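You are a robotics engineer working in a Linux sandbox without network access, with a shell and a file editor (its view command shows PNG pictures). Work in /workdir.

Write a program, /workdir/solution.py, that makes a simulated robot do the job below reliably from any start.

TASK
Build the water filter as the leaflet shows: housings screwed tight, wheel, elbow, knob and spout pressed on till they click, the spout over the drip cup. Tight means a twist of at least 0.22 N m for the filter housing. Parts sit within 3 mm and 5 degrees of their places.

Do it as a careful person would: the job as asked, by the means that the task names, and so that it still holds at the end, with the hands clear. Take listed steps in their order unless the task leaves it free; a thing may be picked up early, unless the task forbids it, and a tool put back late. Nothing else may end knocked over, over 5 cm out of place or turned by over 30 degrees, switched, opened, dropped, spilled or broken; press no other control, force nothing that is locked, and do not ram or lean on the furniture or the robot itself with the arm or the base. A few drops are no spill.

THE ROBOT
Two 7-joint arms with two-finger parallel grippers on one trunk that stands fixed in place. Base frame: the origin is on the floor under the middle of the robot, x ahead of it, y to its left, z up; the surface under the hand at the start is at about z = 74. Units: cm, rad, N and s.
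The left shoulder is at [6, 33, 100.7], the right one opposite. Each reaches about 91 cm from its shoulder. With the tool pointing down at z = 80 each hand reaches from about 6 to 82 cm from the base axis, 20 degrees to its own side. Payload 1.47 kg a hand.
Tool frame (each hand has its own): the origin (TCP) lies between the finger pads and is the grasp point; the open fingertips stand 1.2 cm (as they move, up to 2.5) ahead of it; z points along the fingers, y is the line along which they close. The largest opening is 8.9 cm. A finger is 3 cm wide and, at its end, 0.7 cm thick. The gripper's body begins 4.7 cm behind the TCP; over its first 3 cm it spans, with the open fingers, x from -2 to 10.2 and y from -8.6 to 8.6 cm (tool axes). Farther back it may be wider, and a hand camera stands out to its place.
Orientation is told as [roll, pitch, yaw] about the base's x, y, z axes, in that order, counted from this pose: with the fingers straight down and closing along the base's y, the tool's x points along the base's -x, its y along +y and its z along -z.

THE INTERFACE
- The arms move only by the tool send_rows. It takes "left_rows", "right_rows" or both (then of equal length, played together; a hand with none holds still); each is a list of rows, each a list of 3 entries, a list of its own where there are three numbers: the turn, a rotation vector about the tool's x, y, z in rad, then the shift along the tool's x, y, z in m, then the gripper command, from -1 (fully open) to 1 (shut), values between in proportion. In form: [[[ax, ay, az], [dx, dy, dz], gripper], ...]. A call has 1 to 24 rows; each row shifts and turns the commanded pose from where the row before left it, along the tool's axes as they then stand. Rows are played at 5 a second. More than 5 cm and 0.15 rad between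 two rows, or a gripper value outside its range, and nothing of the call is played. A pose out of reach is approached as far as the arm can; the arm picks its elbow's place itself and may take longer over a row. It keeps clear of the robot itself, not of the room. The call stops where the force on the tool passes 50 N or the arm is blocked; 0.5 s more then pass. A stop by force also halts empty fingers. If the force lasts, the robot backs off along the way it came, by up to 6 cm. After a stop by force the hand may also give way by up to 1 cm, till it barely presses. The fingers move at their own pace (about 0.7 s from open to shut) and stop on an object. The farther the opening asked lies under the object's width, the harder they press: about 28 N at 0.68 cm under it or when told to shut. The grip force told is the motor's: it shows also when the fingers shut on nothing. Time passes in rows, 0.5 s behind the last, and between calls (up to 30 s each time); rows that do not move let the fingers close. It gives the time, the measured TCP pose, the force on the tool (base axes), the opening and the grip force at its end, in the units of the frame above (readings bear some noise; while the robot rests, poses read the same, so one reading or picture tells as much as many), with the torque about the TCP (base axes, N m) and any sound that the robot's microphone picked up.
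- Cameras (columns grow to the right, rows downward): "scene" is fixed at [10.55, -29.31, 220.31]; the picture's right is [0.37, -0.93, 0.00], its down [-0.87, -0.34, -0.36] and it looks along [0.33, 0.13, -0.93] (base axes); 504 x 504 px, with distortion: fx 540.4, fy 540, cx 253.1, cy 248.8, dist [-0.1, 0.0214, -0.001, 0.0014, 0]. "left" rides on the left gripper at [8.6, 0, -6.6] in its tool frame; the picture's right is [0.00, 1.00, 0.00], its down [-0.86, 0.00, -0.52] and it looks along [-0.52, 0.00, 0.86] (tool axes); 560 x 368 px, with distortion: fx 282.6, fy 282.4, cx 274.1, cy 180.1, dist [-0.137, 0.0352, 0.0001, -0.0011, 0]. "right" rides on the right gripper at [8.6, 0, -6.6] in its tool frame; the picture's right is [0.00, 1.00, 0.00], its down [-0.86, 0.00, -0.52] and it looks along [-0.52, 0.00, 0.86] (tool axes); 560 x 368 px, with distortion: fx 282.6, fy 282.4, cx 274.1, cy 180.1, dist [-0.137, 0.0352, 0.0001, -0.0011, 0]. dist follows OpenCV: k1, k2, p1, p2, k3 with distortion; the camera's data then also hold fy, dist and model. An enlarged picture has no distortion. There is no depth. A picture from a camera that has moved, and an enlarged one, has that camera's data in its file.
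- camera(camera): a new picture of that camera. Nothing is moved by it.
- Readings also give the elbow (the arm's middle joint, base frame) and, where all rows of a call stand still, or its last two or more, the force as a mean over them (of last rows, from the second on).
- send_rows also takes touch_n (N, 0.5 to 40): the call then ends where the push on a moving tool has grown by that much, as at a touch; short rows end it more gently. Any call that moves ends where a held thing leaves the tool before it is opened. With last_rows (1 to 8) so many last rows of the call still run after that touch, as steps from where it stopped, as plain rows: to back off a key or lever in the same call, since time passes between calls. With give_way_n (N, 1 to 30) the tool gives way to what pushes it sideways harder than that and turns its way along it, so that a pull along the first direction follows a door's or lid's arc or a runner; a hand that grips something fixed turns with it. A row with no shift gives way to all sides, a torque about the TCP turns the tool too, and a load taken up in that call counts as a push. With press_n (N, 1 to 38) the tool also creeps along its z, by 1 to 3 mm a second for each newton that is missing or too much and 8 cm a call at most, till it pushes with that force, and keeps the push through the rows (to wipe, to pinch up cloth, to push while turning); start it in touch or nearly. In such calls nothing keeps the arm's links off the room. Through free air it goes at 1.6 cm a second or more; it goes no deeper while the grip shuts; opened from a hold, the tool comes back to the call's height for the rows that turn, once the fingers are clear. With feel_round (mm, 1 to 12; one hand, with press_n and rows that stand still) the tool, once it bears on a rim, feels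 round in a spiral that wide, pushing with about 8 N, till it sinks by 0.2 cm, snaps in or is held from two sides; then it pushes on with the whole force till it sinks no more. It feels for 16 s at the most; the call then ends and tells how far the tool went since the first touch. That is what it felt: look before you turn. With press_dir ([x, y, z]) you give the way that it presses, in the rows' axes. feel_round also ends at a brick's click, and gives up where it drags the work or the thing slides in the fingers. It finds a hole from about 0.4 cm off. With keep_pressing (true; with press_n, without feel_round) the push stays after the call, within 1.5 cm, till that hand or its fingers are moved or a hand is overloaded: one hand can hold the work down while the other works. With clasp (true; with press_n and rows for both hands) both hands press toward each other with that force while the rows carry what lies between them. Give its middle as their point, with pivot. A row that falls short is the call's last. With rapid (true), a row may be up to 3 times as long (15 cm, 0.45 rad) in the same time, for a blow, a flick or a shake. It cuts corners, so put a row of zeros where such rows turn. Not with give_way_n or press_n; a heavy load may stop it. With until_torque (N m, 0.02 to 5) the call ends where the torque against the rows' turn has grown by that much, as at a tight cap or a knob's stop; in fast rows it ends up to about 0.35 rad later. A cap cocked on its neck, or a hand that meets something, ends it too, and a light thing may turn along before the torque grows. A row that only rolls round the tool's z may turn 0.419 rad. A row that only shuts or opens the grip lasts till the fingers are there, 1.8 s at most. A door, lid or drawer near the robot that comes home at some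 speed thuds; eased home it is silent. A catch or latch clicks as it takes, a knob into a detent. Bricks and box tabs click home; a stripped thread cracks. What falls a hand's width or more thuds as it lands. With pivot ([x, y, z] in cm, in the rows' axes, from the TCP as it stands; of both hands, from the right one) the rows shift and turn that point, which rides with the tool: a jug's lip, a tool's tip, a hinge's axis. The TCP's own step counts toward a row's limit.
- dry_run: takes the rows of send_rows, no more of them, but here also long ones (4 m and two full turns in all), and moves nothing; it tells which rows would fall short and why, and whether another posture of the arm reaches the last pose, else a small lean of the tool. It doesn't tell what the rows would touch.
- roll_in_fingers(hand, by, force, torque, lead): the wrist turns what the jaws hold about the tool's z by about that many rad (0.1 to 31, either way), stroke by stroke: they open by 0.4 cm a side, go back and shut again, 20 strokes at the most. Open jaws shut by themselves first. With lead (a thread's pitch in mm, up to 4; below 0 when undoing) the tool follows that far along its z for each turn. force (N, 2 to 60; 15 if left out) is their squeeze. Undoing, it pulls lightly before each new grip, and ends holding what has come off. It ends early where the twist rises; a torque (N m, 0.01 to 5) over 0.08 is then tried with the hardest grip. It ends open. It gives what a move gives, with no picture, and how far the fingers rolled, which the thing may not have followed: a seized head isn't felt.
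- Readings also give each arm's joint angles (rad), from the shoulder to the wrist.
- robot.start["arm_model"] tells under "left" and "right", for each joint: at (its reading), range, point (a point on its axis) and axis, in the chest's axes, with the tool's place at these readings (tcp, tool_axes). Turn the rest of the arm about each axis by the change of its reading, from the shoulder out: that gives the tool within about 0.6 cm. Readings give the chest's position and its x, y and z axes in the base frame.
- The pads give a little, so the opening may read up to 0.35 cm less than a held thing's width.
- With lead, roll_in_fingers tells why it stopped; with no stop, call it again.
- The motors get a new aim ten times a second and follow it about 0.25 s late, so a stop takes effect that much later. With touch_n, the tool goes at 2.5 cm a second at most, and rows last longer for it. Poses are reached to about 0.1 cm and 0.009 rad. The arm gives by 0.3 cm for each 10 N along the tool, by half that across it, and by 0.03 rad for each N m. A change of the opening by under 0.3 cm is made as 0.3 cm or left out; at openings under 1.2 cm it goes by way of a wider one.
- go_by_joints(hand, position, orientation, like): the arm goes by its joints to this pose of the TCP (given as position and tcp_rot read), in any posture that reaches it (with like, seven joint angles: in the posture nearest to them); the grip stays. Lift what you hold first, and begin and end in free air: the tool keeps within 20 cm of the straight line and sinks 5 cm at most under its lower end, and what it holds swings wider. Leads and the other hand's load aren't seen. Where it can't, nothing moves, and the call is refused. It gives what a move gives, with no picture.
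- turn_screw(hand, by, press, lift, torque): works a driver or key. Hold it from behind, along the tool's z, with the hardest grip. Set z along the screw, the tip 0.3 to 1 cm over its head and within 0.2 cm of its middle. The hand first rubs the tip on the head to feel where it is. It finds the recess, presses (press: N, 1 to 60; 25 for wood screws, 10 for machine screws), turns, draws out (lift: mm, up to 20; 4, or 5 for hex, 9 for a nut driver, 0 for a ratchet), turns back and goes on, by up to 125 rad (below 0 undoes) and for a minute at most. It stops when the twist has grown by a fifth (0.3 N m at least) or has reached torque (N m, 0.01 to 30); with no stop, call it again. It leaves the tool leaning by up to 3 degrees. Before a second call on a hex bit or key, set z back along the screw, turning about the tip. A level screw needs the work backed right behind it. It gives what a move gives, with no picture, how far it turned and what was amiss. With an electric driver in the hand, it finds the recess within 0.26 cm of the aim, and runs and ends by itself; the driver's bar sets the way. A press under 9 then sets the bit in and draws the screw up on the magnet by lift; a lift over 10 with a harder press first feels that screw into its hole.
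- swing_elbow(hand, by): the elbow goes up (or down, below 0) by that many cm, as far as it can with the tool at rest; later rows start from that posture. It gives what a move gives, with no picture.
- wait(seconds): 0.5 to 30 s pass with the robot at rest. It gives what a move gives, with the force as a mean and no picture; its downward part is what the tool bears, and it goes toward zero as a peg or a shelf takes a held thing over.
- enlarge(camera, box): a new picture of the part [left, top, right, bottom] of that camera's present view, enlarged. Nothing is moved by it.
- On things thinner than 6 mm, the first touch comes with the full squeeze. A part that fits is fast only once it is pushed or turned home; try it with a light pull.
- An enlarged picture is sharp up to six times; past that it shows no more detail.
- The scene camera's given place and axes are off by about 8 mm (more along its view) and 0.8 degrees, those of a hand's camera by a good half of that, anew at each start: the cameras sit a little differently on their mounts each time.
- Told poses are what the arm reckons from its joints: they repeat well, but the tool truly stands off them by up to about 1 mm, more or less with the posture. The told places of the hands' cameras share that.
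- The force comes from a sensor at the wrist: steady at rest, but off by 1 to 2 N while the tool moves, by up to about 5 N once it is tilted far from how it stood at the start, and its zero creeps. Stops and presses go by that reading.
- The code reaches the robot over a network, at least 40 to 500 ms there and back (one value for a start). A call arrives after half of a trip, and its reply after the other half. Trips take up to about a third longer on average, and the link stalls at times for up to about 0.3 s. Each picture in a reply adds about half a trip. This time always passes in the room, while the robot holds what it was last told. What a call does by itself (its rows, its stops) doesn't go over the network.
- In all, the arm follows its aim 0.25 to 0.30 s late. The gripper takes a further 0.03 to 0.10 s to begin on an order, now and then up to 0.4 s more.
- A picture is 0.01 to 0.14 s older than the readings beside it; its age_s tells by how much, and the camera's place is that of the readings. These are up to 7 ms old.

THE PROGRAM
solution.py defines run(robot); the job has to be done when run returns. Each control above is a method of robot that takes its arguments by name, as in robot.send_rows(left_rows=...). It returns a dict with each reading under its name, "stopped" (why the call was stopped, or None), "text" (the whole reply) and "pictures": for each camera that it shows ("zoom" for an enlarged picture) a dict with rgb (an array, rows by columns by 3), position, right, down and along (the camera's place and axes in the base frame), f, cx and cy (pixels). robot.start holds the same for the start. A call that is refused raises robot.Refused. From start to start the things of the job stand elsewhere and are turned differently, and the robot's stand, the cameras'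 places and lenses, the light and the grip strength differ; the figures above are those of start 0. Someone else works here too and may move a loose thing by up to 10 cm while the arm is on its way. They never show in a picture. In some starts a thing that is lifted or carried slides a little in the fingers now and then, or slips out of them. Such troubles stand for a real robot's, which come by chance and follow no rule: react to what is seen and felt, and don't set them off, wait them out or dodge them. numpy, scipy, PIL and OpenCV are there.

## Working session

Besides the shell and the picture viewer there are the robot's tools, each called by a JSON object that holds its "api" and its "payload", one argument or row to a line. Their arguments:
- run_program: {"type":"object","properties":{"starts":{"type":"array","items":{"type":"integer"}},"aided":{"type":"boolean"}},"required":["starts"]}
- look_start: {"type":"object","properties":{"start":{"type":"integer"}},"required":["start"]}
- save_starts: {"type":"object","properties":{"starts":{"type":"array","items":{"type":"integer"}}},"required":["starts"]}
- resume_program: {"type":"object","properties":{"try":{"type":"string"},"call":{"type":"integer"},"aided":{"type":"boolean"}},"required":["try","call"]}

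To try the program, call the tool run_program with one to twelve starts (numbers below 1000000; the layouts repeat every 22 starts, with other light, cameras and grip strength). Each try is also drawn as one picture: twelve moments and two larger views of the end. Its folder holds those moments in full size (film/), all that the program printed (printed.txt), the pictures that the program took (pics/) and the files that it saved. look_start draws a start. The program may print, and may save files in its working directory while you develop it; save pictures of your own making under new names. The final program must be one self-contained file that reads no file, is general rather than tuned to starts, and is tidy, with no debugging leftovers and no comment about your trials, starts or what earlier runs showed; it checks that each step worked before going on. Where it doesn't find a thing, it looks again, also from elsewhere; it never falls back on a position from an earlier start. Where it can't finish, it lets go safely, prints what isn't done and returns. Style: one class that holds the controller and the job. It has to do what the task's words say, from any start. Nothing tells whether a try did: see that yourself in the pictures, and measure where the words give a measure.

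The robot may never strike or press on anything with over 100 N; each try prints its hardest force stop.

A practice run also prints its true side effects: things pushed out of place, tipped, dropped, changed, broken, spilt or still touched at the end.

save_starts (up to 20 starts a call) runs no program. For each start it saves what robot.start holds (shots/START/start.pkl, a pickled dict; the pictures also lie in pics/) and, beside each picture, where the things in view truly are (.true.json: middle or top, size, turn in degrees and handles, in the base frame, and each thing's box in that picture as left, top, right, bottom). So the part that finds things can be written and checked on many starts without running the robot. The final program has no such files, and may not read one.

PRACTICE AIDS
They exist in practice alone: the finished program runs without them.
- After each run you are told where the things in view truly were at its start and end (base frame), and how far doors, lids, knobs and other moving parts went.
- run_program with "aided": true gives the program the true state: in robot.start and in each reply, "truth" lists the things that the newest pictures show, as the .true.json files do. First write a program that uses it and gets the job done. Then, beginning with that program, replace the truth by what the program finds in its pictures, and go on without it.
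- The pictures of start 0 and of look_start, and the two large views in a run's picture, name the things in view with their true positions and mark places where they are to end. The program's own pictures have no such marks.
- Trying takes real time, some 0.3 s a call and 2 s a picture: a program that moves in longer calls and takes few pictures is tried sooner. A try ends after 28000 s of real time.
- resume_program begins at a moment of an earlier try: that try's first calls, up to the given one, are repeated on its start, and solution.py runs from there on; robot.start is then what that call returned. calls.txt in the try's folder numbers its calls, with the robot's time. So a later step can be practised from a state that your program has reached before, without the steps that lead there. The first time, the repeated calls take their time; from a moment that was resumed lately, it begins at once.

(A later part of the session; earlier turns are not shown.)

```bash
cd /workdir; cat src/h_job.py
```

```text
    # ------------------------------------------------------------ the job

    def move_to_seat(self, thing, seat, relief):
        """The best move of a thing to its seat, or else to its perch; or None.

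        A thing that has a perch goes straight to its seat only if it stands and can be held firmly.
        """
        perches = [perch for perch in self.perches if perch.kind is thing.kind]
        ways = [(perch, None) for perch in perches]
        if thing.frame[2, 2] > 0.9 or not perches:
            ways.insert(0, (seat, [grasp for grasp in thing.kind.grasps if grasp.is_firm]))
        for place, choice in ways:
            goals = shifted(goals_at(self.base, place), 0.25 * Z)
            move = best_move(self.arms, thing, relief, goals, relief, place.depth + 2.5, choice)
            if move:
                return SimpleNamespace(**{**vars(move), "cost": move.cost + 6 * (place is not seat)}, seat=place)
        return None

    def add_perch(self, perch, leeway):
        """Finds the turns in which a part can stand loosely in a socket, to be gripped anew from above."""
        home = last_seat(perch.kind)
        relief, frames, skin_of = self.relief_before(home, []), perch.frame @ turns_of(24), perch.kind.shape.skin
        moves = [self.move_to_seat(thing_at(perch.kind, self.base.frame @ frame), home, relief) for frame in frames]
        costs = np.array([move.cost if move else BLOCKED for move in moves])
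        costs += crowding(relief, spread(self.base.frame @ frames, skin_of[skin_of[:, 2] > 2.5]), (0, 0, BLOCKED, 0))
        perch.frames = frames[costs < costs.min() + leeway]
        self.perches.append(perch)

    def relief_before(self, seat, things):
        """The relief with these things, and the filter as it will stand when the seat's turn comes."""
        before = SEATS[:[other is seat for other in SEATS].index(True)]
        return relief_of(self.ground, [thing_at(built(before), self.base.frame), *things])

    def shift_aside(self, thing, seat):
        """Moves a thing to a free spot, best one from where a hand can take it to its seat. Tells if it could."""
        relief, later = self.relief(thing), self.relief_before(seat, self.others(thing, self.base))
        if best_move(self.arms, thing, relief) is None:
            return False
        options = []
        for rest in thing.kind.rests + thing.kind.tumbles:
            for rank, goals in enumerate(free_places(later, thing.kind, rest, 6)):
                if options and min(cost for cost, _, _ in options) < 4 + 0.5 * rank:
                    break
                for some in [goals] if is_round(thing.kind, rest) else [goals[first::6] for first in range(min(len(goals), 6))]:
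                    move = best_move(self.arms, thing, relief, shifted(some, 0.25 * Z), relief, 3)
                    if move:
                        onward = self.move_to_seat(thing_at(thing.kind, shifted(move.goal, -0.25 * Z)), seat, later)
                        options.append((move.cost + 0.5 * rank + (onward.cost if onward else 40 - 8 * rest[2, 2]), move, some))
        if not options:
            return False
        cost, move, goals = min(options, key=lambda option: option[0])
        self.note("STAGE", thing.kind.name, round(cost, 1), move.goal[:3, 3])
        self.take(move)
        self.lift(HOVER)
        self.set_down(goals if is_round(thing.kind, move.goal) else shifted(move.goal[None], -0.25 * Z))
        return True

    def swing_spout(self, spout, cost_of):
        """Turns the standing spout about its stem toward where it costs least; None there means no use. Tells if it could."""
        relief, options = self.relief(spout), []
        upright = [grasp for grasp in SPOUT.grasps if grasp.tool[2, 2] < -0.6 and abs(grasp.tool[0, 1]) > 0.9]
        moves = list(filter(None, (best_move(self.arms, spout, relief, choice=[grasp]) for grasp in upright)))
        for way in (1, -1):
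            sweep = spout.frame @ turns_of(48)[way * np.arange(25)]
            reaches = [(move, reach_along(self.arms[move.hand], relief, move.joints, sweep @ move.grasp.tool, 2.4)) for move in moves]
            for steps in range(2, 25):
                if crowding(relief, spread(sweep[:steps + 1], NECK), (1, 1, 0, 0)).any():
                    break
                cost = cost_of(thing_at(SPOUT, sweep[steps]))
                options += [(cost - 0.3 * min(steps, 9) + move.cost + (reach <= steps) * (10 + steps - reach),
                             move, sweep[:min(reach, steps + 1)]) for move, reach in reaches if reach > 2 and cost is not None]
        if options:
            cost, move, sweep = min(options, key=lambda option: option[0])
            self.note("PARK", round(cost, 1), len(sweep))
            self.turn_in_place(move, inverse(sweep[0]) @ sweep)
        return bool(options)

    def swing_spout_clear(self, spout, blocked, choice):
        """Turns the spout so that the blocked thing can be reached. Tells if it could."""
        home = last_seat(SPOUT)
        later = self.relief_before(home, self.others(self.base, *self.loose()))

        def cost_of(turned):
            pick = best_move(self.arms, blocked, relief_of(self.ground, [*self.others(spout, blocked), turned]), choice=choice)
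            if pick is None:
                return None
            onward = self.move_to_seat(turned, home, later)
            to_base = distance_to(BASE.shape, carry(inverse(self.base.frame) @ turned.frame, NECK) * (1, 1, 0)).min()
            return pick.cost + (onward.cost if onward else 30) + 0.5 * max(8 - to_base, 0)

        return self.swing_spout(spout, cost_of)

    def swing_spout_to_hand(self, spout, seat):
        """Turns the spout so that a hand can take it straight to its seat, best with its foot in sight. Tells if it did."""
        relief, goals = self.relief(spout), shifted(goals_at(self.base, seat), 0.25 * Z)
        firm = [grasp for grasp in SPOUT.grasps if grasp.is_firm]

        def cost_of(turned):
            onward = best_move(self.arms, turned, relief, goals, relief, seat.depth + 2.5, choice)
            return onward.cost if onward and onward.cost < limit else None

        for choice, limit in (([grasp for grasp in firm if grasp.tool[1, 0] > 0.2], 6), (firm, BLOCKED)):
            if spout.frame[2, 2] < 0.99 or cost_of(spout) is not None:
                break
            if self.swing_spout(spout, cost_of):
                return True
        return False

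    def clear_way_to(self, blocked, choice=None):
        """Moves away a part that keeps the hands from the blocked one; the spout is turned in its stand. Tells if it could."""
        def distance(other):
            return distance_to(other.kind.shape, carry(inverse(other.frame), [middle_of(blocked)]))[0]

        near = sorted((other for other in self.loose() if other is not blocked and distance(other) < 30), key=distance)
        if best_move(self.arms, blocked, self.relief(blocked), choice=choice):
            return False
        for count, other in enumerate(near):
            if best_move(self.arms, blocked, self.relief(blocked, *near[:count + 1]), choice=choice):
                if other.kind is SPOUT and other.frame[2, 2] > 0.9:
                    return self.swing_spout_clear(other, blocked, choice)
                return self.shift_aside(other, last_seat(other.kind)) or self.clear_way_to(other)
        return False

    def pluck_out(self, thing):
        """Takes a thing out of a tight spot by whatever grip there is room for. Tells if it could."""
        relief, choice = self.relief(thing), rough_grasps(thing)
        rest = pose(-Z * (thing.kind.shape.skin @ thing.frame[2, :3]).min(), thing.frame[:3, :3])
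        goals = np.vstack(free_places(relief, thing.kind, rest, 3))
        move = best_move(self.arms, thing, relief, shifted(goals, 0.25 * Z), relief, 3, choice)
        if move is None:
            return self.clear_way_to(thing, choice)
        self.note("PLUCK", thing.kind.name, round(move.cost, 1))
        self.take(move)
        self.lift(HOVER)
        self.set_down(goals)
        self.things = self.others(thing)
        self.examine([thing])
        return True

    def bring_in_reach(self, thing, seat):
        if not (self.clear_way_to(thing) or self.shift_aside(thing, seat) or self.pluck_out(thing)):
            raise Failure(f"no hand can get at the {thing.kind.name}", thing)

    def fetch_early(self):
        """Moves the parts out that the growing filter would shut in."""
        for thing in self.loose():
            seat = last_seat(thing.kind)
            fixed = self.others(self.base, *self.loose())
            now = best_move(self.arms, thing, relief_of(self.ground, [self.base, *fixed]))
            later = best_move(self.arms, thing, self.relief_before(seat, fixed))
            if now and (later is None or later.cost > now.cost + 4):
                self.bring_in_reach(thing, seat)
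                return False
        return True

    def misfit(self, thing, seat):
        """How far a part shows from its seat, in units of what a picture can tell; a click counts for more than that."""
        local, middle = inverse(self.base.frame @ seat.frame) @ thing.frame, thing.kind.middle
        shift, symmetry = np.linalg.norm(carry(local, middle) - middle), thing.kind.symmetry
        if thing.kind is RING:
            return shift / 0.45
        yaw = np.abs(np.angle(np.exp(1j * heading(local[:, 0]) * symmetry))) / symmetry
        leeway = 2.5 if self.has_clicked(seat) else 1
        return max(max(shift / 0.55, angle_between(local[:3, 2], Z) / 0.14) / leeway, yaw / 0.1 * (symmetry <= 2))

    def put_in(self, move):
        thing, seat = move.thing, move.seat
        self.take(move)
        if self.has_clicked(seat):
            self.glide(self.hand, shifted(self.tool(self.hand), 1.5 * Z), 0.3, touch_n=35)
        self.fast = [other for other in self.fast if other is not seat]
        self.lift(HOVER)
        goal = self.insert(seat)
        if seat.clicks:
            self.press_home(seat)
        self.let_go()
        self.check_placed(thing, goal if thing.kind is HOUSING else shifted(goal, -Z * seat.drop))

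    def fetch(self, candidates, seat):
        """Puts one of the candidates into the seat, or else makes that easier."""
        if seat.kind is SPOUT and not self.has_clicked(seat) and self.swing_spout_to_hand(candidates[0], seat):
            return
        move = cheapest(self.move_to_seat(thing, seat, self.relief(thing)) for thing in candidates)
        if move:
            self.put_in(move)
        elif not self.clear_way_to(thing_at(seat.kind, shifted(goals_at(self.base, seat)[0], 0.25 * Z))):
            pick = cheapest(best_move(self.arms, thing, self.relief(thing)) for thing in candidates)
            self.bring_in_reach(pick.thing if pick else candidates[0], seat)

    def advance(self):
        """Takes one step toward filling the first open seat; tells if it is filled."""
        seat = self.open_seats()[0]
        if not self.loose(seat.kind):
            raise Failure(f"no {seat.kind.name} is to be seen")
        thing = min(self.loose(seat.kind), key=lambda thing: self.misfit(thing, seat))
        misfit = self.misfit(thing, seat)
        if misfit < 1 and (among(seat, self.fast) or not seat.clicks and seat.kind is not HOUSING):
            self.things = self.others(thing)
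            self.set_filled([*self.filled, seat])
            self.note("SEATED", seat.kind.name)
            return True
        offset = np.linalg.norm((middle_of(thing) - carry(self.base.frame, seat.frame[:3, 3]))[:2])
        hangs = seat.kind is RING and offset < 2 and 0.7 < abs(thing.frame[2, 2]) < 0.999
        if misfit < 2 and seat.kind is HOUSING:
            self.screw_tight(thing, seat)
        elif not (hangs and self.press_ring_down(thing, seat)):
            self.fetch([thing] if misfit < 6 else self.loose(seat.kind), seat)
        return False

    def put_away(self):
        """Puts the load down on a free spot, or else where it came from, or else where it is."""
        load, hand = self.load, self.hand
        self.glide(hand, shifted(self.tool(hand), Z * 4), 1.5, touch_n=15)
        relief = self.relief()
        places = [goal for rest in load.kind.rests for goals in free_places(relief, load.kind, rest, 4) for goal in goals]
        for goals in filter(None, (places, [load.came_from])):
            with suppress(Failure):
                if self.load is not None and self.holding():
                    self.set_down(np.array(goals))
        if self.load is not None and self.holding():
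            self.glide(hand, shifted(self.tool(hand), Z * (TABLE - self.tool(hand)[2, 3])), 0.5, touch_n=5)
            self.let_go()

    def free_hand(self):
        """Puts down what the working hand holds and takes it clear."""
        if self.load is not None and self.holding():
            self.put_away()
        if self.load is not None:
            self.set_opening(self.hand, max(self.gap(self.hand), self.load.grasp.width) + 0.8)
            self.things, self.load = self.others(self.load), None
        self.glide(self.hand, raised(self.tool(self.hand), HOVER), 1.5, touch_n=15)

    def inspect(self):
        """Looks the filter over from three sides."""
        self.review(self.views_of(carry(self.base.frame, (0, -2, 8)), 32, 3))
        return True

    def persist(self, step):
        """Repeats a step till it tells that it is done, and sets right what went wrong on the way."""
        failure, point = None, None
        for _ in range(12):
            try:
                if point is not None:
                    self.free_hand()
                    self.look_again(point, failure.suspect)
                    point = None
                if step():
                    return
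            except Failure as trouble:
                print(f"Trying again: {trouble}.")
                self.note("FAILURE", trouble)
                failure, point = trouble, self.tool(self.hand)[:3, 3]
        raise failure or Failure("a part cannot be brought to its place")

    def build(self):
        self.survey()
        self.add_perch(seat(ELBOW, STAGES[1], 14.15, 1.27), 2)
        self.add_perch(seat(SPOUT, OUTLET, 3.2, 1.6), 7)
        self.note("SURVEYED")
        self.persist(self.fetch_early)
        self.fill_seats()

    def fill_seats(self):
        for _ in range(2 * len(SEATS)):
            if self.open_seats():
                self.persist(self.advance)
                if not self.open_seats():
                    self.persist(self.inspect)

    def withdraw(self):
        """Lets go of all and folds both arms back, as far as that can be."""
        with suppress(Failure):
            if self.load is not None:
                self.free_hand()
        for hand in sorted(HANDS, key=lambda hand: hand != self.hand):
            with suppress(Failure):
                self.follow(hand, parked(self.joints(hand)), None)

    def work(self):
        try:
            self.build()
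        except Failure as failure:
            print(f"Giving up: {failure}.")
        self.withdraw()
        if self.open_seats():
            print("Not in place:", ", ".join(seat.kind.name for seat in self.open_seats()) + ".")
        else:
            print("The water filter is built.")


def run(robot):
    FilterBuilder(robot).work()
```

```bash
cd /workdir; cat src/b_parts.py; cat src/e_robot.py
```

```text
# ---------------------------------------------------------------- the kit

COLOURS = {  # brightness, warmth and greenness beside the table's wood: means, then spreads
    "wood": ((-0.1, 0.03, 0.0), (0.7, 0.17, 0.06)), "white": ((0.4, -0.5, -0.04), (0.35, 0.18, 0.06)),
    "grey": ((-0.3, -0.6, -0.05), (0.35, 0.15, 0.06)), "black": ((-0.75, -0.53, -0.06), (0.45, 0.18, 0.06)),
    "glass": ((0.05, -0.72, -0.03), (0.3, 0.18, 0.06)), "chrome": ((0.1, -0.48, -0.04), (0.7, 0.22, 0.07)),
    "blue": ((-0.4, -1.42, -0.1), (0.5, 0.35, 0.12)), "red": ((-0.25, 0.4, -0.36), (0.5, 0.3, 0.14)),
    "orange": ((-0.25, 0.48, -0.1), (0.5, 0.2, 0.07)), "yellow": ((0.0, 0.65, 0.3), (0.5, 0.35, 0.14)),
    "green": ((-0.5, -0.8, 0.45), (0.5, 0.35, 0.2))}
UPRIGHT, SIDE, OTHER_SIDE, OVER = (0, 0, 0), (0, 90, 0), (0, -90, 0), (0, 180, 0)


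def hold(width, span, floors, spins=(0.0,), at=(0, 0, 0), turned=(0, 0, 0), cost=0.0, is_firm=True):
    """A line that the jaws can close on: its width, its span, and the floors the fingers may reach down to.

    A part can be pressed home only by a firm hold.
    """
    return SimpleNamespace(width=width, span=span, floors=floors, spins=spins, cost=cost, is_firm=is_firm,
                           frame=pose(at, turn(np.radians(turned))))


def clears(shape, tool, gap):
    """Whether the hand, at this pose in a shape's frame, stays off the shape."""
    return distance_to(hand_shape(gap), carry(inverse(tool), shape.skin[:500])).min() > 0


def grasps_of(shape, holds, leans=range(-90, 91, 15), setbacks=(0, 0.75, 1.5)):
    """The tool poses in which a shape can be gripped, the best first."""
    grasps = []
    for hold, lean, back in product(holds, np.radians(leans), setbacks):
        side, tip, axes = 1 if lean >= 0 else -1, fingertip(hold.width), turn(Y * lean) @ FINGERS_DOWN
        for (rank, floor), spin in product(enumerate(hold.floors), hold.spins):
            corner = np.array([side * (1.55 * np.cos(2 * lean) + back), 0, floor])
            tool = pose(corner - axes @ [-1.55 * side, 0, tip], axes)
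            x, _, z = carry(inverse(tool), np.outer(np.linspace(*hold.span, 20), Z)).T
            covered = np.mean((np.abs(x) < 1.3) & (z < tip) & (z > tip - 4.3))
            tool = hold.frame @ yawed((0, 0, 0), spin) @ tool
            if covered > 0.45 and clears(shape, tool, hold.width + 0.3):
                cost = hold.cost + 0.5 * rank + 1.5 * abs(lean) + 0.3 * (side < 0) + 0.5 * back + 2 * (1 - covered)
                grasps.append(SimpleNamespace(tool=tool, width=hold.width, cost=cost, is_firm=hold.is_firm, is_rough=False))
    return sorted(grasps, key=lambda grasp: grasp.cost)


def shun(kind, failed):
    """Makes a grasp that went wrong, and those like it, a later choice."""
    for grasp in kind.grasps:
        grasp.cost += 2 * (grasp.width == failed.width and np.abs(grasp.tool - failed.tool)[:3, :3].max() < 0.4)
    kind.grasps.sort(key=lambda grasp: grasp.cost)


def straight_grasps(kind):
    return [grasp for grasp in kind.grasps if grasp.tool[2, 2] < -0.999]


def rough_grasps(thing):
    """Grasps across a thing's outline as it lies, from any side; it may turn as the jaws close."""
    points, holds = carry(thing.frame, thing.kind.shape.skin), []
    low, top = points[:, 2].min(), points[:, 2].max()
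    floor = max(low + 0.2, (low + top) / 2 - 0.6)
    for spin, offset in product(np.arange(12) * np.pi / 12, (0, -0.7, 0.7)):
        x, y, _ = (points @ turn(Z * spin)).T
        if np.ptp(y) < WIDEST - 1.2:
            middle = turn(Z * spin) @ (x.mean() + offset, (y.min() + y.max()) / 2, 0)
            holds.append(hold(round(np.ptp(y), 1), (floor, min(top, floor + 2)), (floor,), (spin, spin + np.pi), middle,
                              cost=np.ptp(y) + 2 * abs(offset)))
            holds[-1].frame = inverse(thing.frame) @ holds[-1].frame
    grasps = grasps_of(thing.kind.shape, holds, (0, 15, 30, -30, 45), [0])
    return [SimpleNamespace(**{**vars(grasp), "is_rough": True}) for grasp in grasps]


def kind(name, holds=(), symmetry=24, rests=(UPRIGHT,), tumbles=(), raised=(), reversible=False, **solids):
    """A kind of thing, with its solids by colour.

    rests are the turns that it may be laid out in on the table, tumbles those that it may fall into,
    raised the heights at which it may stand on a holder, twins the moves after which it looks the same.
    """
    shape = shape_of([solid for group in solids.values() for solid in group])
    coats = [skin(shape_of(group), 0.2) for group in solids.values()]
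    tints = np.repeat([list(COLOURS).index(colour) for colour in solids], [len(coat) for coat in coats])
    order = np.random.default_rng(0).permutation(len(tints))
    shape.skin, shape.tints = np.vstack(coats)[order], tints[order]
    rests, tumbles = ([pose(-Z * (shape.skin @ tilt[2]).min() * (tilt[2, 2] < 1), tilt) for tilt in map(turn, np.radians(turns))]
                      for turns in (rests, tumbles))
    flips = [np.eye(4), pose(Z * shape.skin[:, 2].max(), turn(Y * np.pi))][:1 + reversible]
    return SimpleNamespace(name=name, solids=solids, shape=shape, middle=shape.skin.mean(0), symmetry=symmetry,
                           rests=rests, tumbles=tumbles, raised=[pose(Z * height) for height in raised],
                           grasps=grasps_of(shape, holds), twins=np.vstack([flip @ turns_of(symmetry) for flip in flips]))


def strip_to_press():
    """A kind of thing whose grasps set the lower edge of the shut fingertips on it."""
    strip = kind("strip to press on", symmetry=2, grey=[tube(0, 0.1, 0.1)])
    for lean in np.radians((0, 15, -15, 30, -30, 50)):
        axes = turn(Y * lean) @ FINGERS_DOWN
        tool = pose(-axes @ (-1.55 * np.sign(lean), 0, fingertip(0)), axes)
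        strip.grasps.append(SimpleNamespace(tool=tool, width=0.0, cost=4 * abs(lean)))
    return strip


def bend(middle, radius, first, last, thickness):
    """A pipe's bend in the y-z plane, as short tubes."""
    angles = np.linspace(first, last, 5)
    knots = middle + radius * np.c_[0 * angles, np.cos(angles), np.sin(angles)]
    return [tube(0, np.linalg.norm(b - a), thickness, at=a, along=b - a, has_rims=False) for a, b in zip(knots, knots[1:])]


STAGES = [np.array([x, 0.6, 0]) for x in (-10.83, -2.53, 5.77)]
INLET, OUTLET = np.array([-16.22, 0.6, 0]), np.array([13.59, 2.0, 0])
VALVE, HOLDER = np.array([16.02, -2.79, 0]), np.array([13.59, -8.4, 0])

BASE = kind("base", symmetry=1,
            white=[box((-18.02, -4.75, 0.45), (18.02, 4.75, 2.52)), box((-17.7, -4.44, 2.5), (17.7, 4.44, 2.8), has_rims=False),
                   tube(2.8, 4.7, 1.09, 0.6, OUTLET), tube(2.8, 4.32, 0.99, 0.48, INLET),
                   tube(0.3, 1.4, 3.43, 2.96, HOLDER), tube(0.3, 0.7, 2.96, at=HOLDER, has_rims=False),
                   *(tube(2.8, 4.29, 2.24, 1.93, at) for at in STAGES)],
            blue=[tube(2.8, 4.57, 0.61, at=at) for at in STAGES],
            chrome=[tube(2.8, 3.2, 0.86, at=VALVE), tube(3.2, 4.23, 0.4, at=VALVE)])
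RING = kind("sealing ring", [hold(0.98, (0.08, 0.5), (0.08,), (0, np.pi), Y * 2.26)], raised=[1.2], reversible=True,
            red=[tube(0, 0.4, 2.78, 2.32)])
SEDIMENT, CARBON, MINERAL = (
    kind(f"{name} cartridge", [hold(3.56, (4.4, 7), (4.4,)), hold(3.56, (2.4, 5), (2.4,), cost=1.0)], rests=[UPRIGHT, SIDE],
         reversible=True, **{colour: [tube(0, 6.87, 1.78, 0.64)]})
    for name, colour in (("sediment", "white"), ("carbon", "black"), ("mineral", "orange")))
CAP = kind("cartridge cap", [hold(1.38, (1.25, 2.15), (1.25,)), hold(4.32, (0.25, 1), (0.25,), cost=1.0),
                             hold(4.32, (-0.75, 0), (-0.75, -1.2), turned=OVER, cost=2.0)], tumbles=[(0, 144, 0)],
           blue=[*hollow(0, 0.98, 2.16, 1.88, 0.68), tube(0.98, 2.12, 0.68)])
HOUSING = kind("filter housing", [hold(5.5, (7.1, 9.25), (7.1,)), hold(5.38, (3.6, 6.2), (3.6,), cost=1.0),
                                  hold(5.38, (-3.4, -0.8), (-3.4,), turned=OVER, cost=2.0)], rests=[UPRIGHT, SIDE],
               glass=[tube(0, 6.97, 2.69)], white=[tube(6.97, 9.3, 2.75), tube(9.3, 10.72, 0.59)])
BAR = kind("top bar", [hold(2.56, (1.2, 2.75), (1.2,), np.arange(6) * np.pi / 6)], symmetry=2, tumbles=[(90, 0, 0)],
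           blue=[tube(0, 2.72, 1.3, 0.64), *(solid for side in (-1, 1) for solid in (
               tube(0, 1.12, 1.3, 0.64, X * side * 8.3), box((side * 4.15 - 3.1, -0.79, 0.1), (side * 4.15 + 3.1, 0.79, 1.04))))])
KNOB = kind("knob", [hold(2.34, (0.5, 2.0), (0.5,)), hold(2.34, (-1.5, 0), (-1.5,), turned=OVER, cost=2.0)],
            rests=[UPRIGHT, SIDE], tumbles=[OVER], green=hollow(0, 1.98, 1.17, 0.4, 1.3))
WHEEL = kind("wheel", [hold(3.2, (1.1, 2.1), (1.1, 0.5)), hold(3.2, (-2.05, -1.05), (-2.05, -2.7), turned=OVER, cost=2.0),
                       hold(2.15, (-0.5, 0.5), (-0.7,), at=Z * 1.07, turned=(90, 0, 0), cost=2.5)],
             rests=[UPRIGHT, SIDE, OVER], raised=[1.4], yellow=[tube(0, 1.0, 0.59), tube(1.0, 2.11, 1.61)])
ELBOW = kind("elbow", [hold(1.8, (1.6, 3.5), (1.6,), (np.pi / 2, -np.pi / 2)),
                       hold(3.3, (2.0, 3.35), (1.6, 1.0, 0.4), (0, np.pi), Y * 0.74, cost=0.5),
                       *(hold(3.3, (-0.6, 0.6), (-0.75,), (0, np.pi), (0, 0.74, 2.67), side, 1.5) for side in (SIDE, OTHER_SIDE)),
                       *(hold(3.55, (-0.45, 0.45), (-0.75,), (np.pi / 2, -np.pi / 2), Z * 1.78, side, 2.5) for side in (SIDE, OTHER_SIDE)),
                       *(hold(width, (-0.35, 0.35), (-0.75,), (spin, spin + np.pi), at, side, 3.0) for side in (SIDE, OTHER_SIDE)
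                         for width, spin, at in ((1.0, 0, Z * 0.35), (1.46, np.pi / 2, (0, 1.9, 2.67))))],
             symmetry=1, rests=[SIDE, OTHER_SIDE], raised=[1.13],
             grey=[tube(0, 1.27, 0.5), tube(1.27, 3.55, 0.9),
                   tube(0.6, 2.05, 0.63, at=Z * 2.67, along=Y, has_rims=False),
                   tube(2.05, 2.39, 0.73, at=Z * 2.67, along=Y, has_rims=False)])
COLLAR = kind("spout collar", [hold(3.54, (0.25, 1.3), (0.25,)), hold(3.54, (-1.3, 0), (-1.3,), turned=OVER, cost=2.0)],
              tumbles=[(0, 111, 0), OVER], chrome=[tube(0, 1.3, 1.75, 1.13), tube(1.3, 1.92, 1.42, 1.13)])
CUP = kind("drip cup", [hold(5.82, (0.9, 2.15), (0.9,)), hold(5.82, (-1.6, 0), (-1.6,), turned=OVER, cost=2.0)],
           tumbles=[SIDE, OVER], grey=hollow(2.13, 0, 2.91, 2.6, 1.83))
GRID = kind("drip grid", [hold(5.1, (1.7, 2.55), (1.9, 0.5)), hold(5.1, (-2, 0), (-2,), turned=OVER, cost=2.0)],
            tumbles=[SIDE, OVER], chrome=hollow(0, 2.5, 2.54, 2.3, 2.3))
SPOUT = kind("spout", [hold(1.2, (7.6, 10.6), (7.5,), [-np.pi / 2]), hold(1.2, (7.6, 10.6), (7.5,), [np.pi / 2], cost=5.0),
                       *(hold(1.2, (12.4, 13.6), (11.5,), (np.pi / 2, -np.pi / 2), Y * y, cost=2.0, is_firm=False) for y in (-4.5, -6.5)),
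                       hold(1.2, (5, 7.5), (5,), (0, np.pi), cost=6.0, is_firm=False),
                       *(hold(1.2, (-0.3, 0.4), (-0.45,), (spin, spin + np.pi), at, side, 9.0, False) for side in (SIDE, OTHER_SIDE)
                         for spin, at in ((np.pi / 2, (0, -5.2, 13)), (0, (0, -10.5, 9.4)), (0, Z * 9)))],
             symmetry=1, rests=[SIDE, OTHER_SIDE], raised=[0.6],
             chrome=[tube(0, 1.8, 0.6), tube(1.8, 2.3, 1.3), tube(2.3, 2.55, 1.06), tube(2.55, 10, 0.6, has_rims=False),
                     *bend(np.array([0, -3, 10]), 3, 0, np.pi / 2, 0.6),
                     tube(3, 7.5, 0.6, at=Z * 13, along=-Y, has_rims=False),
                     *bend(np.array([0, -7.5, 10]), 3, np.pi / 2, np.pi, 0.6),
                     tube(8.4, 10, 0.6, at=Y * -10.5, has_rims=False)])
NECK = SPOUT.shape.skin[SPOUT.shape.skin[:, 2] > 2.6]
STAND = kind("spout's stand", symmetry=1, wood=[box((-2.55, -17.8, 0), (2.55, 2.5, 2.4))],
             black=[tube(2.4, 2.41, 0.56, at=Y * -9.7), tube(2.4, 2.41, 0.66, at=Y * -15.2)])
NEXT_KIT = kind("kit next to the filter's", symmetry=1, wood=[box((-1.7, -4.9, 0), (6.6, 16, 2.4))],
                green=[tube(2.4, 7.7, 0.5, at=Y * y) for y in (0, 6, 12)],
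                chrome=[tube(2.4, top, radius, at=(4.7, y, 0), has_rims=False)
                        for top, radius in ((10, 1.3), (14.9, 0.7)) for y in (-3.1, 2.9, 8.9)],
                white=[box((12.6, -8.2, 0), (21.1, -3.8, 8.2)), box((12.5, 0.1, 0), (24.7, 16, 1.5))])
STRIP = strip_to_press()
SEARCH_ORDER = [[BAR, RING, CAP, MINERAL, KNOB, WHEEL, HOUSING], [CUP, SEDIMENT, CARBON, GRID, COLLAR], [ELBOW, SPOUT]]


def thing_at(kind, frame, score=1.0, flat=True):
    """A thing as it is known: where it is, how sure that is, and whether it rests on the table or a holder."""
    return SimpleNamespace(kind=kind, frame=frame, score=score, flat=flat)


def among(item, items):
    return any(item is other for other in items)


def seat(kind, at, height, depth, drop=0.0, clicks=False):
    """A part's place on the base, how deep it goes in there, and how far above it the fingers let go."""
    frame = pose(at + Z * height)
    return SimpleNamespace(kind=kind, frame=frame, frames=frame @ turns_of(kind.symmetry), depth=depth, drop=drop, clicks=clicks)


TIGHT = 0.3
SEATS = [*(seat(RING, at, 2.8, 0.2, drop=1.65) for at in STAGES),
         *(seat(kind, at, 2.8, 1.8) for kind, at in zip((SEDIMENT, CARBON, MINERAL), STAGES)),
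         *(seat(CAP, at, 9.0, 0.8) for at in STAGES),
         *(seat(HOUSING, at, 3.3, 7.5, drop=0.6) for at in STAGES),
         seat(BAR, STAGES[1], 12.68, 1.4), seat(KNOB, VALVE, 3.1, 1.2, clicks=True),
         seat(ELBOW, INLET, 3.05, 1.3, clicks=True), seat(WHEEL, STAGES[1], 14.45, 1.0, clicks=True),
         seat(COLLAR, OUTLET, 2.8, 1.95), seat(CUP, HOLDER, 0.77, 0.7), seat(GRID, HOLDER, 1.15, 1.8),
         seat(SPOUT, OUTLET, 2.9, 1.9, clicks=True)]


def built(seats):
    """The base with a part in each of these seats, as one kind of thing."""
    solids = dict(BASE.solids)
    for seat in seats:
        for colour, group in seat.kind.solids.items():
            solids[colour] = solids.get(colour, []) + [solid._replace(frame=seat.frame @ solid.frame) for solid in group]
    return kind("base", symmetry=1, **solids)


def last_seat(kind):
    return [seat for seat in SEATS if seat.kind is kind][-1]


# ---------------------------------------------------------------- the robot and its job

class Failure(Exception):
    """A step did not work; suspect is a thing that may not be as it was thought to be."""

    def __init__(self, text, suspect=None):
        super().__init__(text)
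        self.suspect = suspect


class Refusal(Failure):
    """The robot would not do a call."""


class FilterBuilder:
    def __init__(self, robot):
        self.robot, self.state = robot, robot.start
        self.arms = {hand: arm_of(robot.start, hand) for hand in HANDS}
        self.openings = dict.fromkeys(HANDS, WIDEST)
        self.lenses = {hand: lens_of(robot.start["pictures"][hand], self.tool(hand)) for hand in HANDS}
        self.things, self.filled, self.fast, self.perches = [], [], [], []
        self.base = self.room = self.load = None
        self.hand = HANDS[0]
        self.ground = np.full(FLOOR_SIZE, 200, np.float32)
        (x0, x1), (y0, y1) = cells_of(np.array([[-30, -48], [78, 50]]))
        self.ground[x0:x1, y0:y1] = TABLE + 16

    # ------------------------------------------------------------ moving

    def call(self, control, **arguments):
        """Uses a control; tells why it stopped, if it did."""
        try:
            self.state = {**self.state, **getattr(self.robot, control)(**arguments)}
        except self.robot.Refused as refusal:
            raise Refusal(f"{control} was refused ({refusal})") from refusal
        if self.heard("pop") and self.load is None and self.fast and self.fast[-1].clicks:
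            loosened = self.fast.pop()
            self.set_filled([seat for seat in self.filled if seat is not loosened])
        if self.heard("snap|click") and self.load is not None and self.open_seats()[0].clicks:
            self.fast.append(self.open_seats()[0])
        return self.state["stopped"]

    def heard(self, sound):
        return re.search(rf"heard:.*\b({sound})", self.state["text"]) is not None

    def tool(self, hand):
        axes = Rotation.from_euler("xyz", self.state[f"{hand}_tcp_rot"]).as_matrix() @ FINGERS_DOWN
        return pose(self.state[f"{hand}_position"], axes)

    def joints(self, hand):
        return np.array(self.state[f"{hand}_joint angles"])

    def gap(self, hand):
        return self.state[f"{hand}_finger_gap"]

    def others(self, *left_out):
        return [thing for thing in self.things if not among(thing, left_out)]

    def relief(self, *left_out):
        return relief_of(self.ground, self.others(self.load, *left_out))

    def send(self, hand, steps, **options):
        """Plays turns and shifts in the tool's axes; tells why they stopped, if they did."""
        grip = float(np.clip(1 - 2 * self.openings[hand] / WIDEST, -1, 1))
        rows = [[[float(a) for a in twist], [float(d) / 100 for d in shift], grip] for twist, shift in steps]
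        for first in range(0, len(rows), 24):
            if self.call("send_rows", **{f"{hand}_rows": rows[first:first + 24]}, **options):
                break
        return self.state["stopped"]

    def pass_through(self, hand, tools, **options):
        """Moves the tool through a close row of poses, the first of which it has."""
        steps = [inverse(first) @ second for first, second in zip(tools, tools[1:])]
        return self.send(hand, [(turn_vector(step[:3, :3]), step[:3, 3]) for step in steps], **options)

    def glide(self, hand, goal, step=2.5, **options):
        """Moves the tool on a straight line."""
        tool = self.tool(hand)
        twist, shift = turn_vector(goal[:3, :3] @ tool[:3, :3].T), (goal - tool)[:3, 3]
        shares = np.linspace(0, 1, int(max(np.linalg.norm(shift) / step, np.linalg.norm(twist) / 0.12)) + 2)
        return self.pass_through(hand, [nudged(tool, share * np.r_[shift, twist], tool[:3, 3]) for share in shares], **options)

    def set_opening(self, hand, opening):
        self.openings[hand] = np.clip(opening, 0, WIDEST)
        self.send(hand, [STILL])

    def travel(self, hand, joints, tool=None):
        """Takes the arm to a posture, clear of all that is known to be in the way."""
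        for other in HANDS:
            if other != hand and np.abs(parked(self.joints(other)) - self.joints(other))[:6].max() > 0.1:
                self.follow(other, parked(self.joints(other)), None)
        self.follow(hand, joints, tool)

    def follow(self, hand, goal, tool):
        arm, carried = self.arms[hand], hand_points(self.gap(hand))[::2]
        self.hand = hand
        if self.load is not None and self.load.hand == hand:
            carried = np.vstack([carried, carry(self.load.in_hand, self.load.kind.shape.skin[:300])])
        cost, route = best_route(arm, self.relief(), self.joints(hand), goal, carried)
        self.note("route" if cost < 400 else "ROUTE", hand, round(cost))
        stops = [stop for a, b in zip(route, route[1:]) if effort(a, b) > 0
                 for stop in np.linspace(a, b, int(np.abs(b - a)[:6].max() / 1.3) + 2)[1:]]
        for stop in stops:
            self.go_to(hand, stop, tool if tool is not None and stop is stops[-1] else tools_at(arm, stop)[0])

    def go_to(self, hand, joints, tool, splits=2):
        """Takes the arm straight to a posture by its joints; where that is refused, in halves, and at last by rows."""
        arm, start = self.arms[hand], self.joints(hand)
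        angles = Rotation.from_matrix(tool[:3, :3] @ FINGERS_DOWN).as_euler("xyz")
        try:
            self.call("go_by_joints", hand=hand, position=tool[:3, 3].tolist(), orientation=angles.tolist(), like=joints.tolist())
        except Refusal:
            self.note("by rows", splits, start, joints, tool[:3, 3], angles)
            if splits:
                self.go_to(hand, (start + joints) / 2, tools_at(arm, (start + joints) / 2)[0], splits - 1)
                self.go_to(hand, joints, tool, splits - 1)
            else:
                postures = np.linspace(start, joints, int(max(np.abs(joints - start).sum() / 0.12, effort(start, joints) / 1.5)) + 2)
                self.pass_through(hand, [self.tool(hand), *tools_at(arm, postures[1:])])
        if self.state["stopped"] or np.linalg.norm((self.tool(hand) - tool)[:3, 3]) > 2:
            raise Failure(f"the {hand} arm was stopped on its way")

    # ------------------------------------------------------------ looking

    def picture(self, hand):
        """A new view from a hand's camera."""
        self.call("camera", camera=hand)
        if self.load is not None:
            self.load.frame = self.tool(self.load.hand) @ self.load.in_hand
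        return view_of(self.state["pictures"][hand], self.lenses[hand], self.tool(hand), self.gap(hand))

    def look_at(self, point, distance, hands=HANDS, earlier=()):
        """A view of the point: from overhead where that can be, and unlike the earlier ones."""
        ways = [Z] + [turn(Z * around) @ turn(Y * lean) @ Z for lean in (0.35, 0.7) for around in EIGHTHS]
        cameras = np.array([pose(point + distance * way, axes_along(-way, turn(Z * roll) @ Y) @ turn(-0.1 * X))
                            for way in ways for roll in EIGHTHS])
        relief, options = self.relief(), []
        sight = point + (cameras[:, None, :3, 3] - point) * np.linspace(0.2, 1, 25)[:, None]
        costs = 4 * (1 + cameras[:, 2, 2]) + crowding(self.relief()[..., :1] * (len(self.things) > 0), sight, [6.0])
        for view in earlier:
            costs += 4 * (1 - np.linalg.norm(cameras[:, :3, 3] - view.told[:3, 3], axis=1) / (0.6 * distance)).clip(0)
            costs += 1.5 * (cameras[:, :3, 0] @ view.told[:3, 0]).clip(0)
        for hand in hands:
            arm, tools = self.arms[hand], cameras @ inverse(self.lenses[hand].told)
            total = costs + 2 * (1 + tools[:, 2, 2]) + BLOCKED * ((arm.side * tools[:, 1, 3] < -CROSSING) | (tools[:, 0, 3] < 25))
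            total += crowding(relief, spread(tools, hand_points(self.gap(hand))[::3]), (0, 0, BLOCKED, 5), 3.0)
            live = np.flatnonzero(total < BLOCKED)
            if len(live):
                joints, strain = postures_for(arm, relief, tools[live])
                total = total[live] + strain + effort(self.joints(hand), joints) / 80
                options.append((total.min(), hand, joints[total.argmin()], tools[live[total.argmin()]]))
        cost, hand, joints, tool = min(options, key=lambda option: option[0], default=(BLOCKED,) * 4)
        if cost >= BLOCKED and distance < 50:
            return self.look_at(point, distance + 6, hands, earlier)
        if cost >= BLOCKED:
            raise Failure(f"no view of {np.round(point[:2])}")
        self.travel(hand, joints, tool)
        return self.picture(hand)
```

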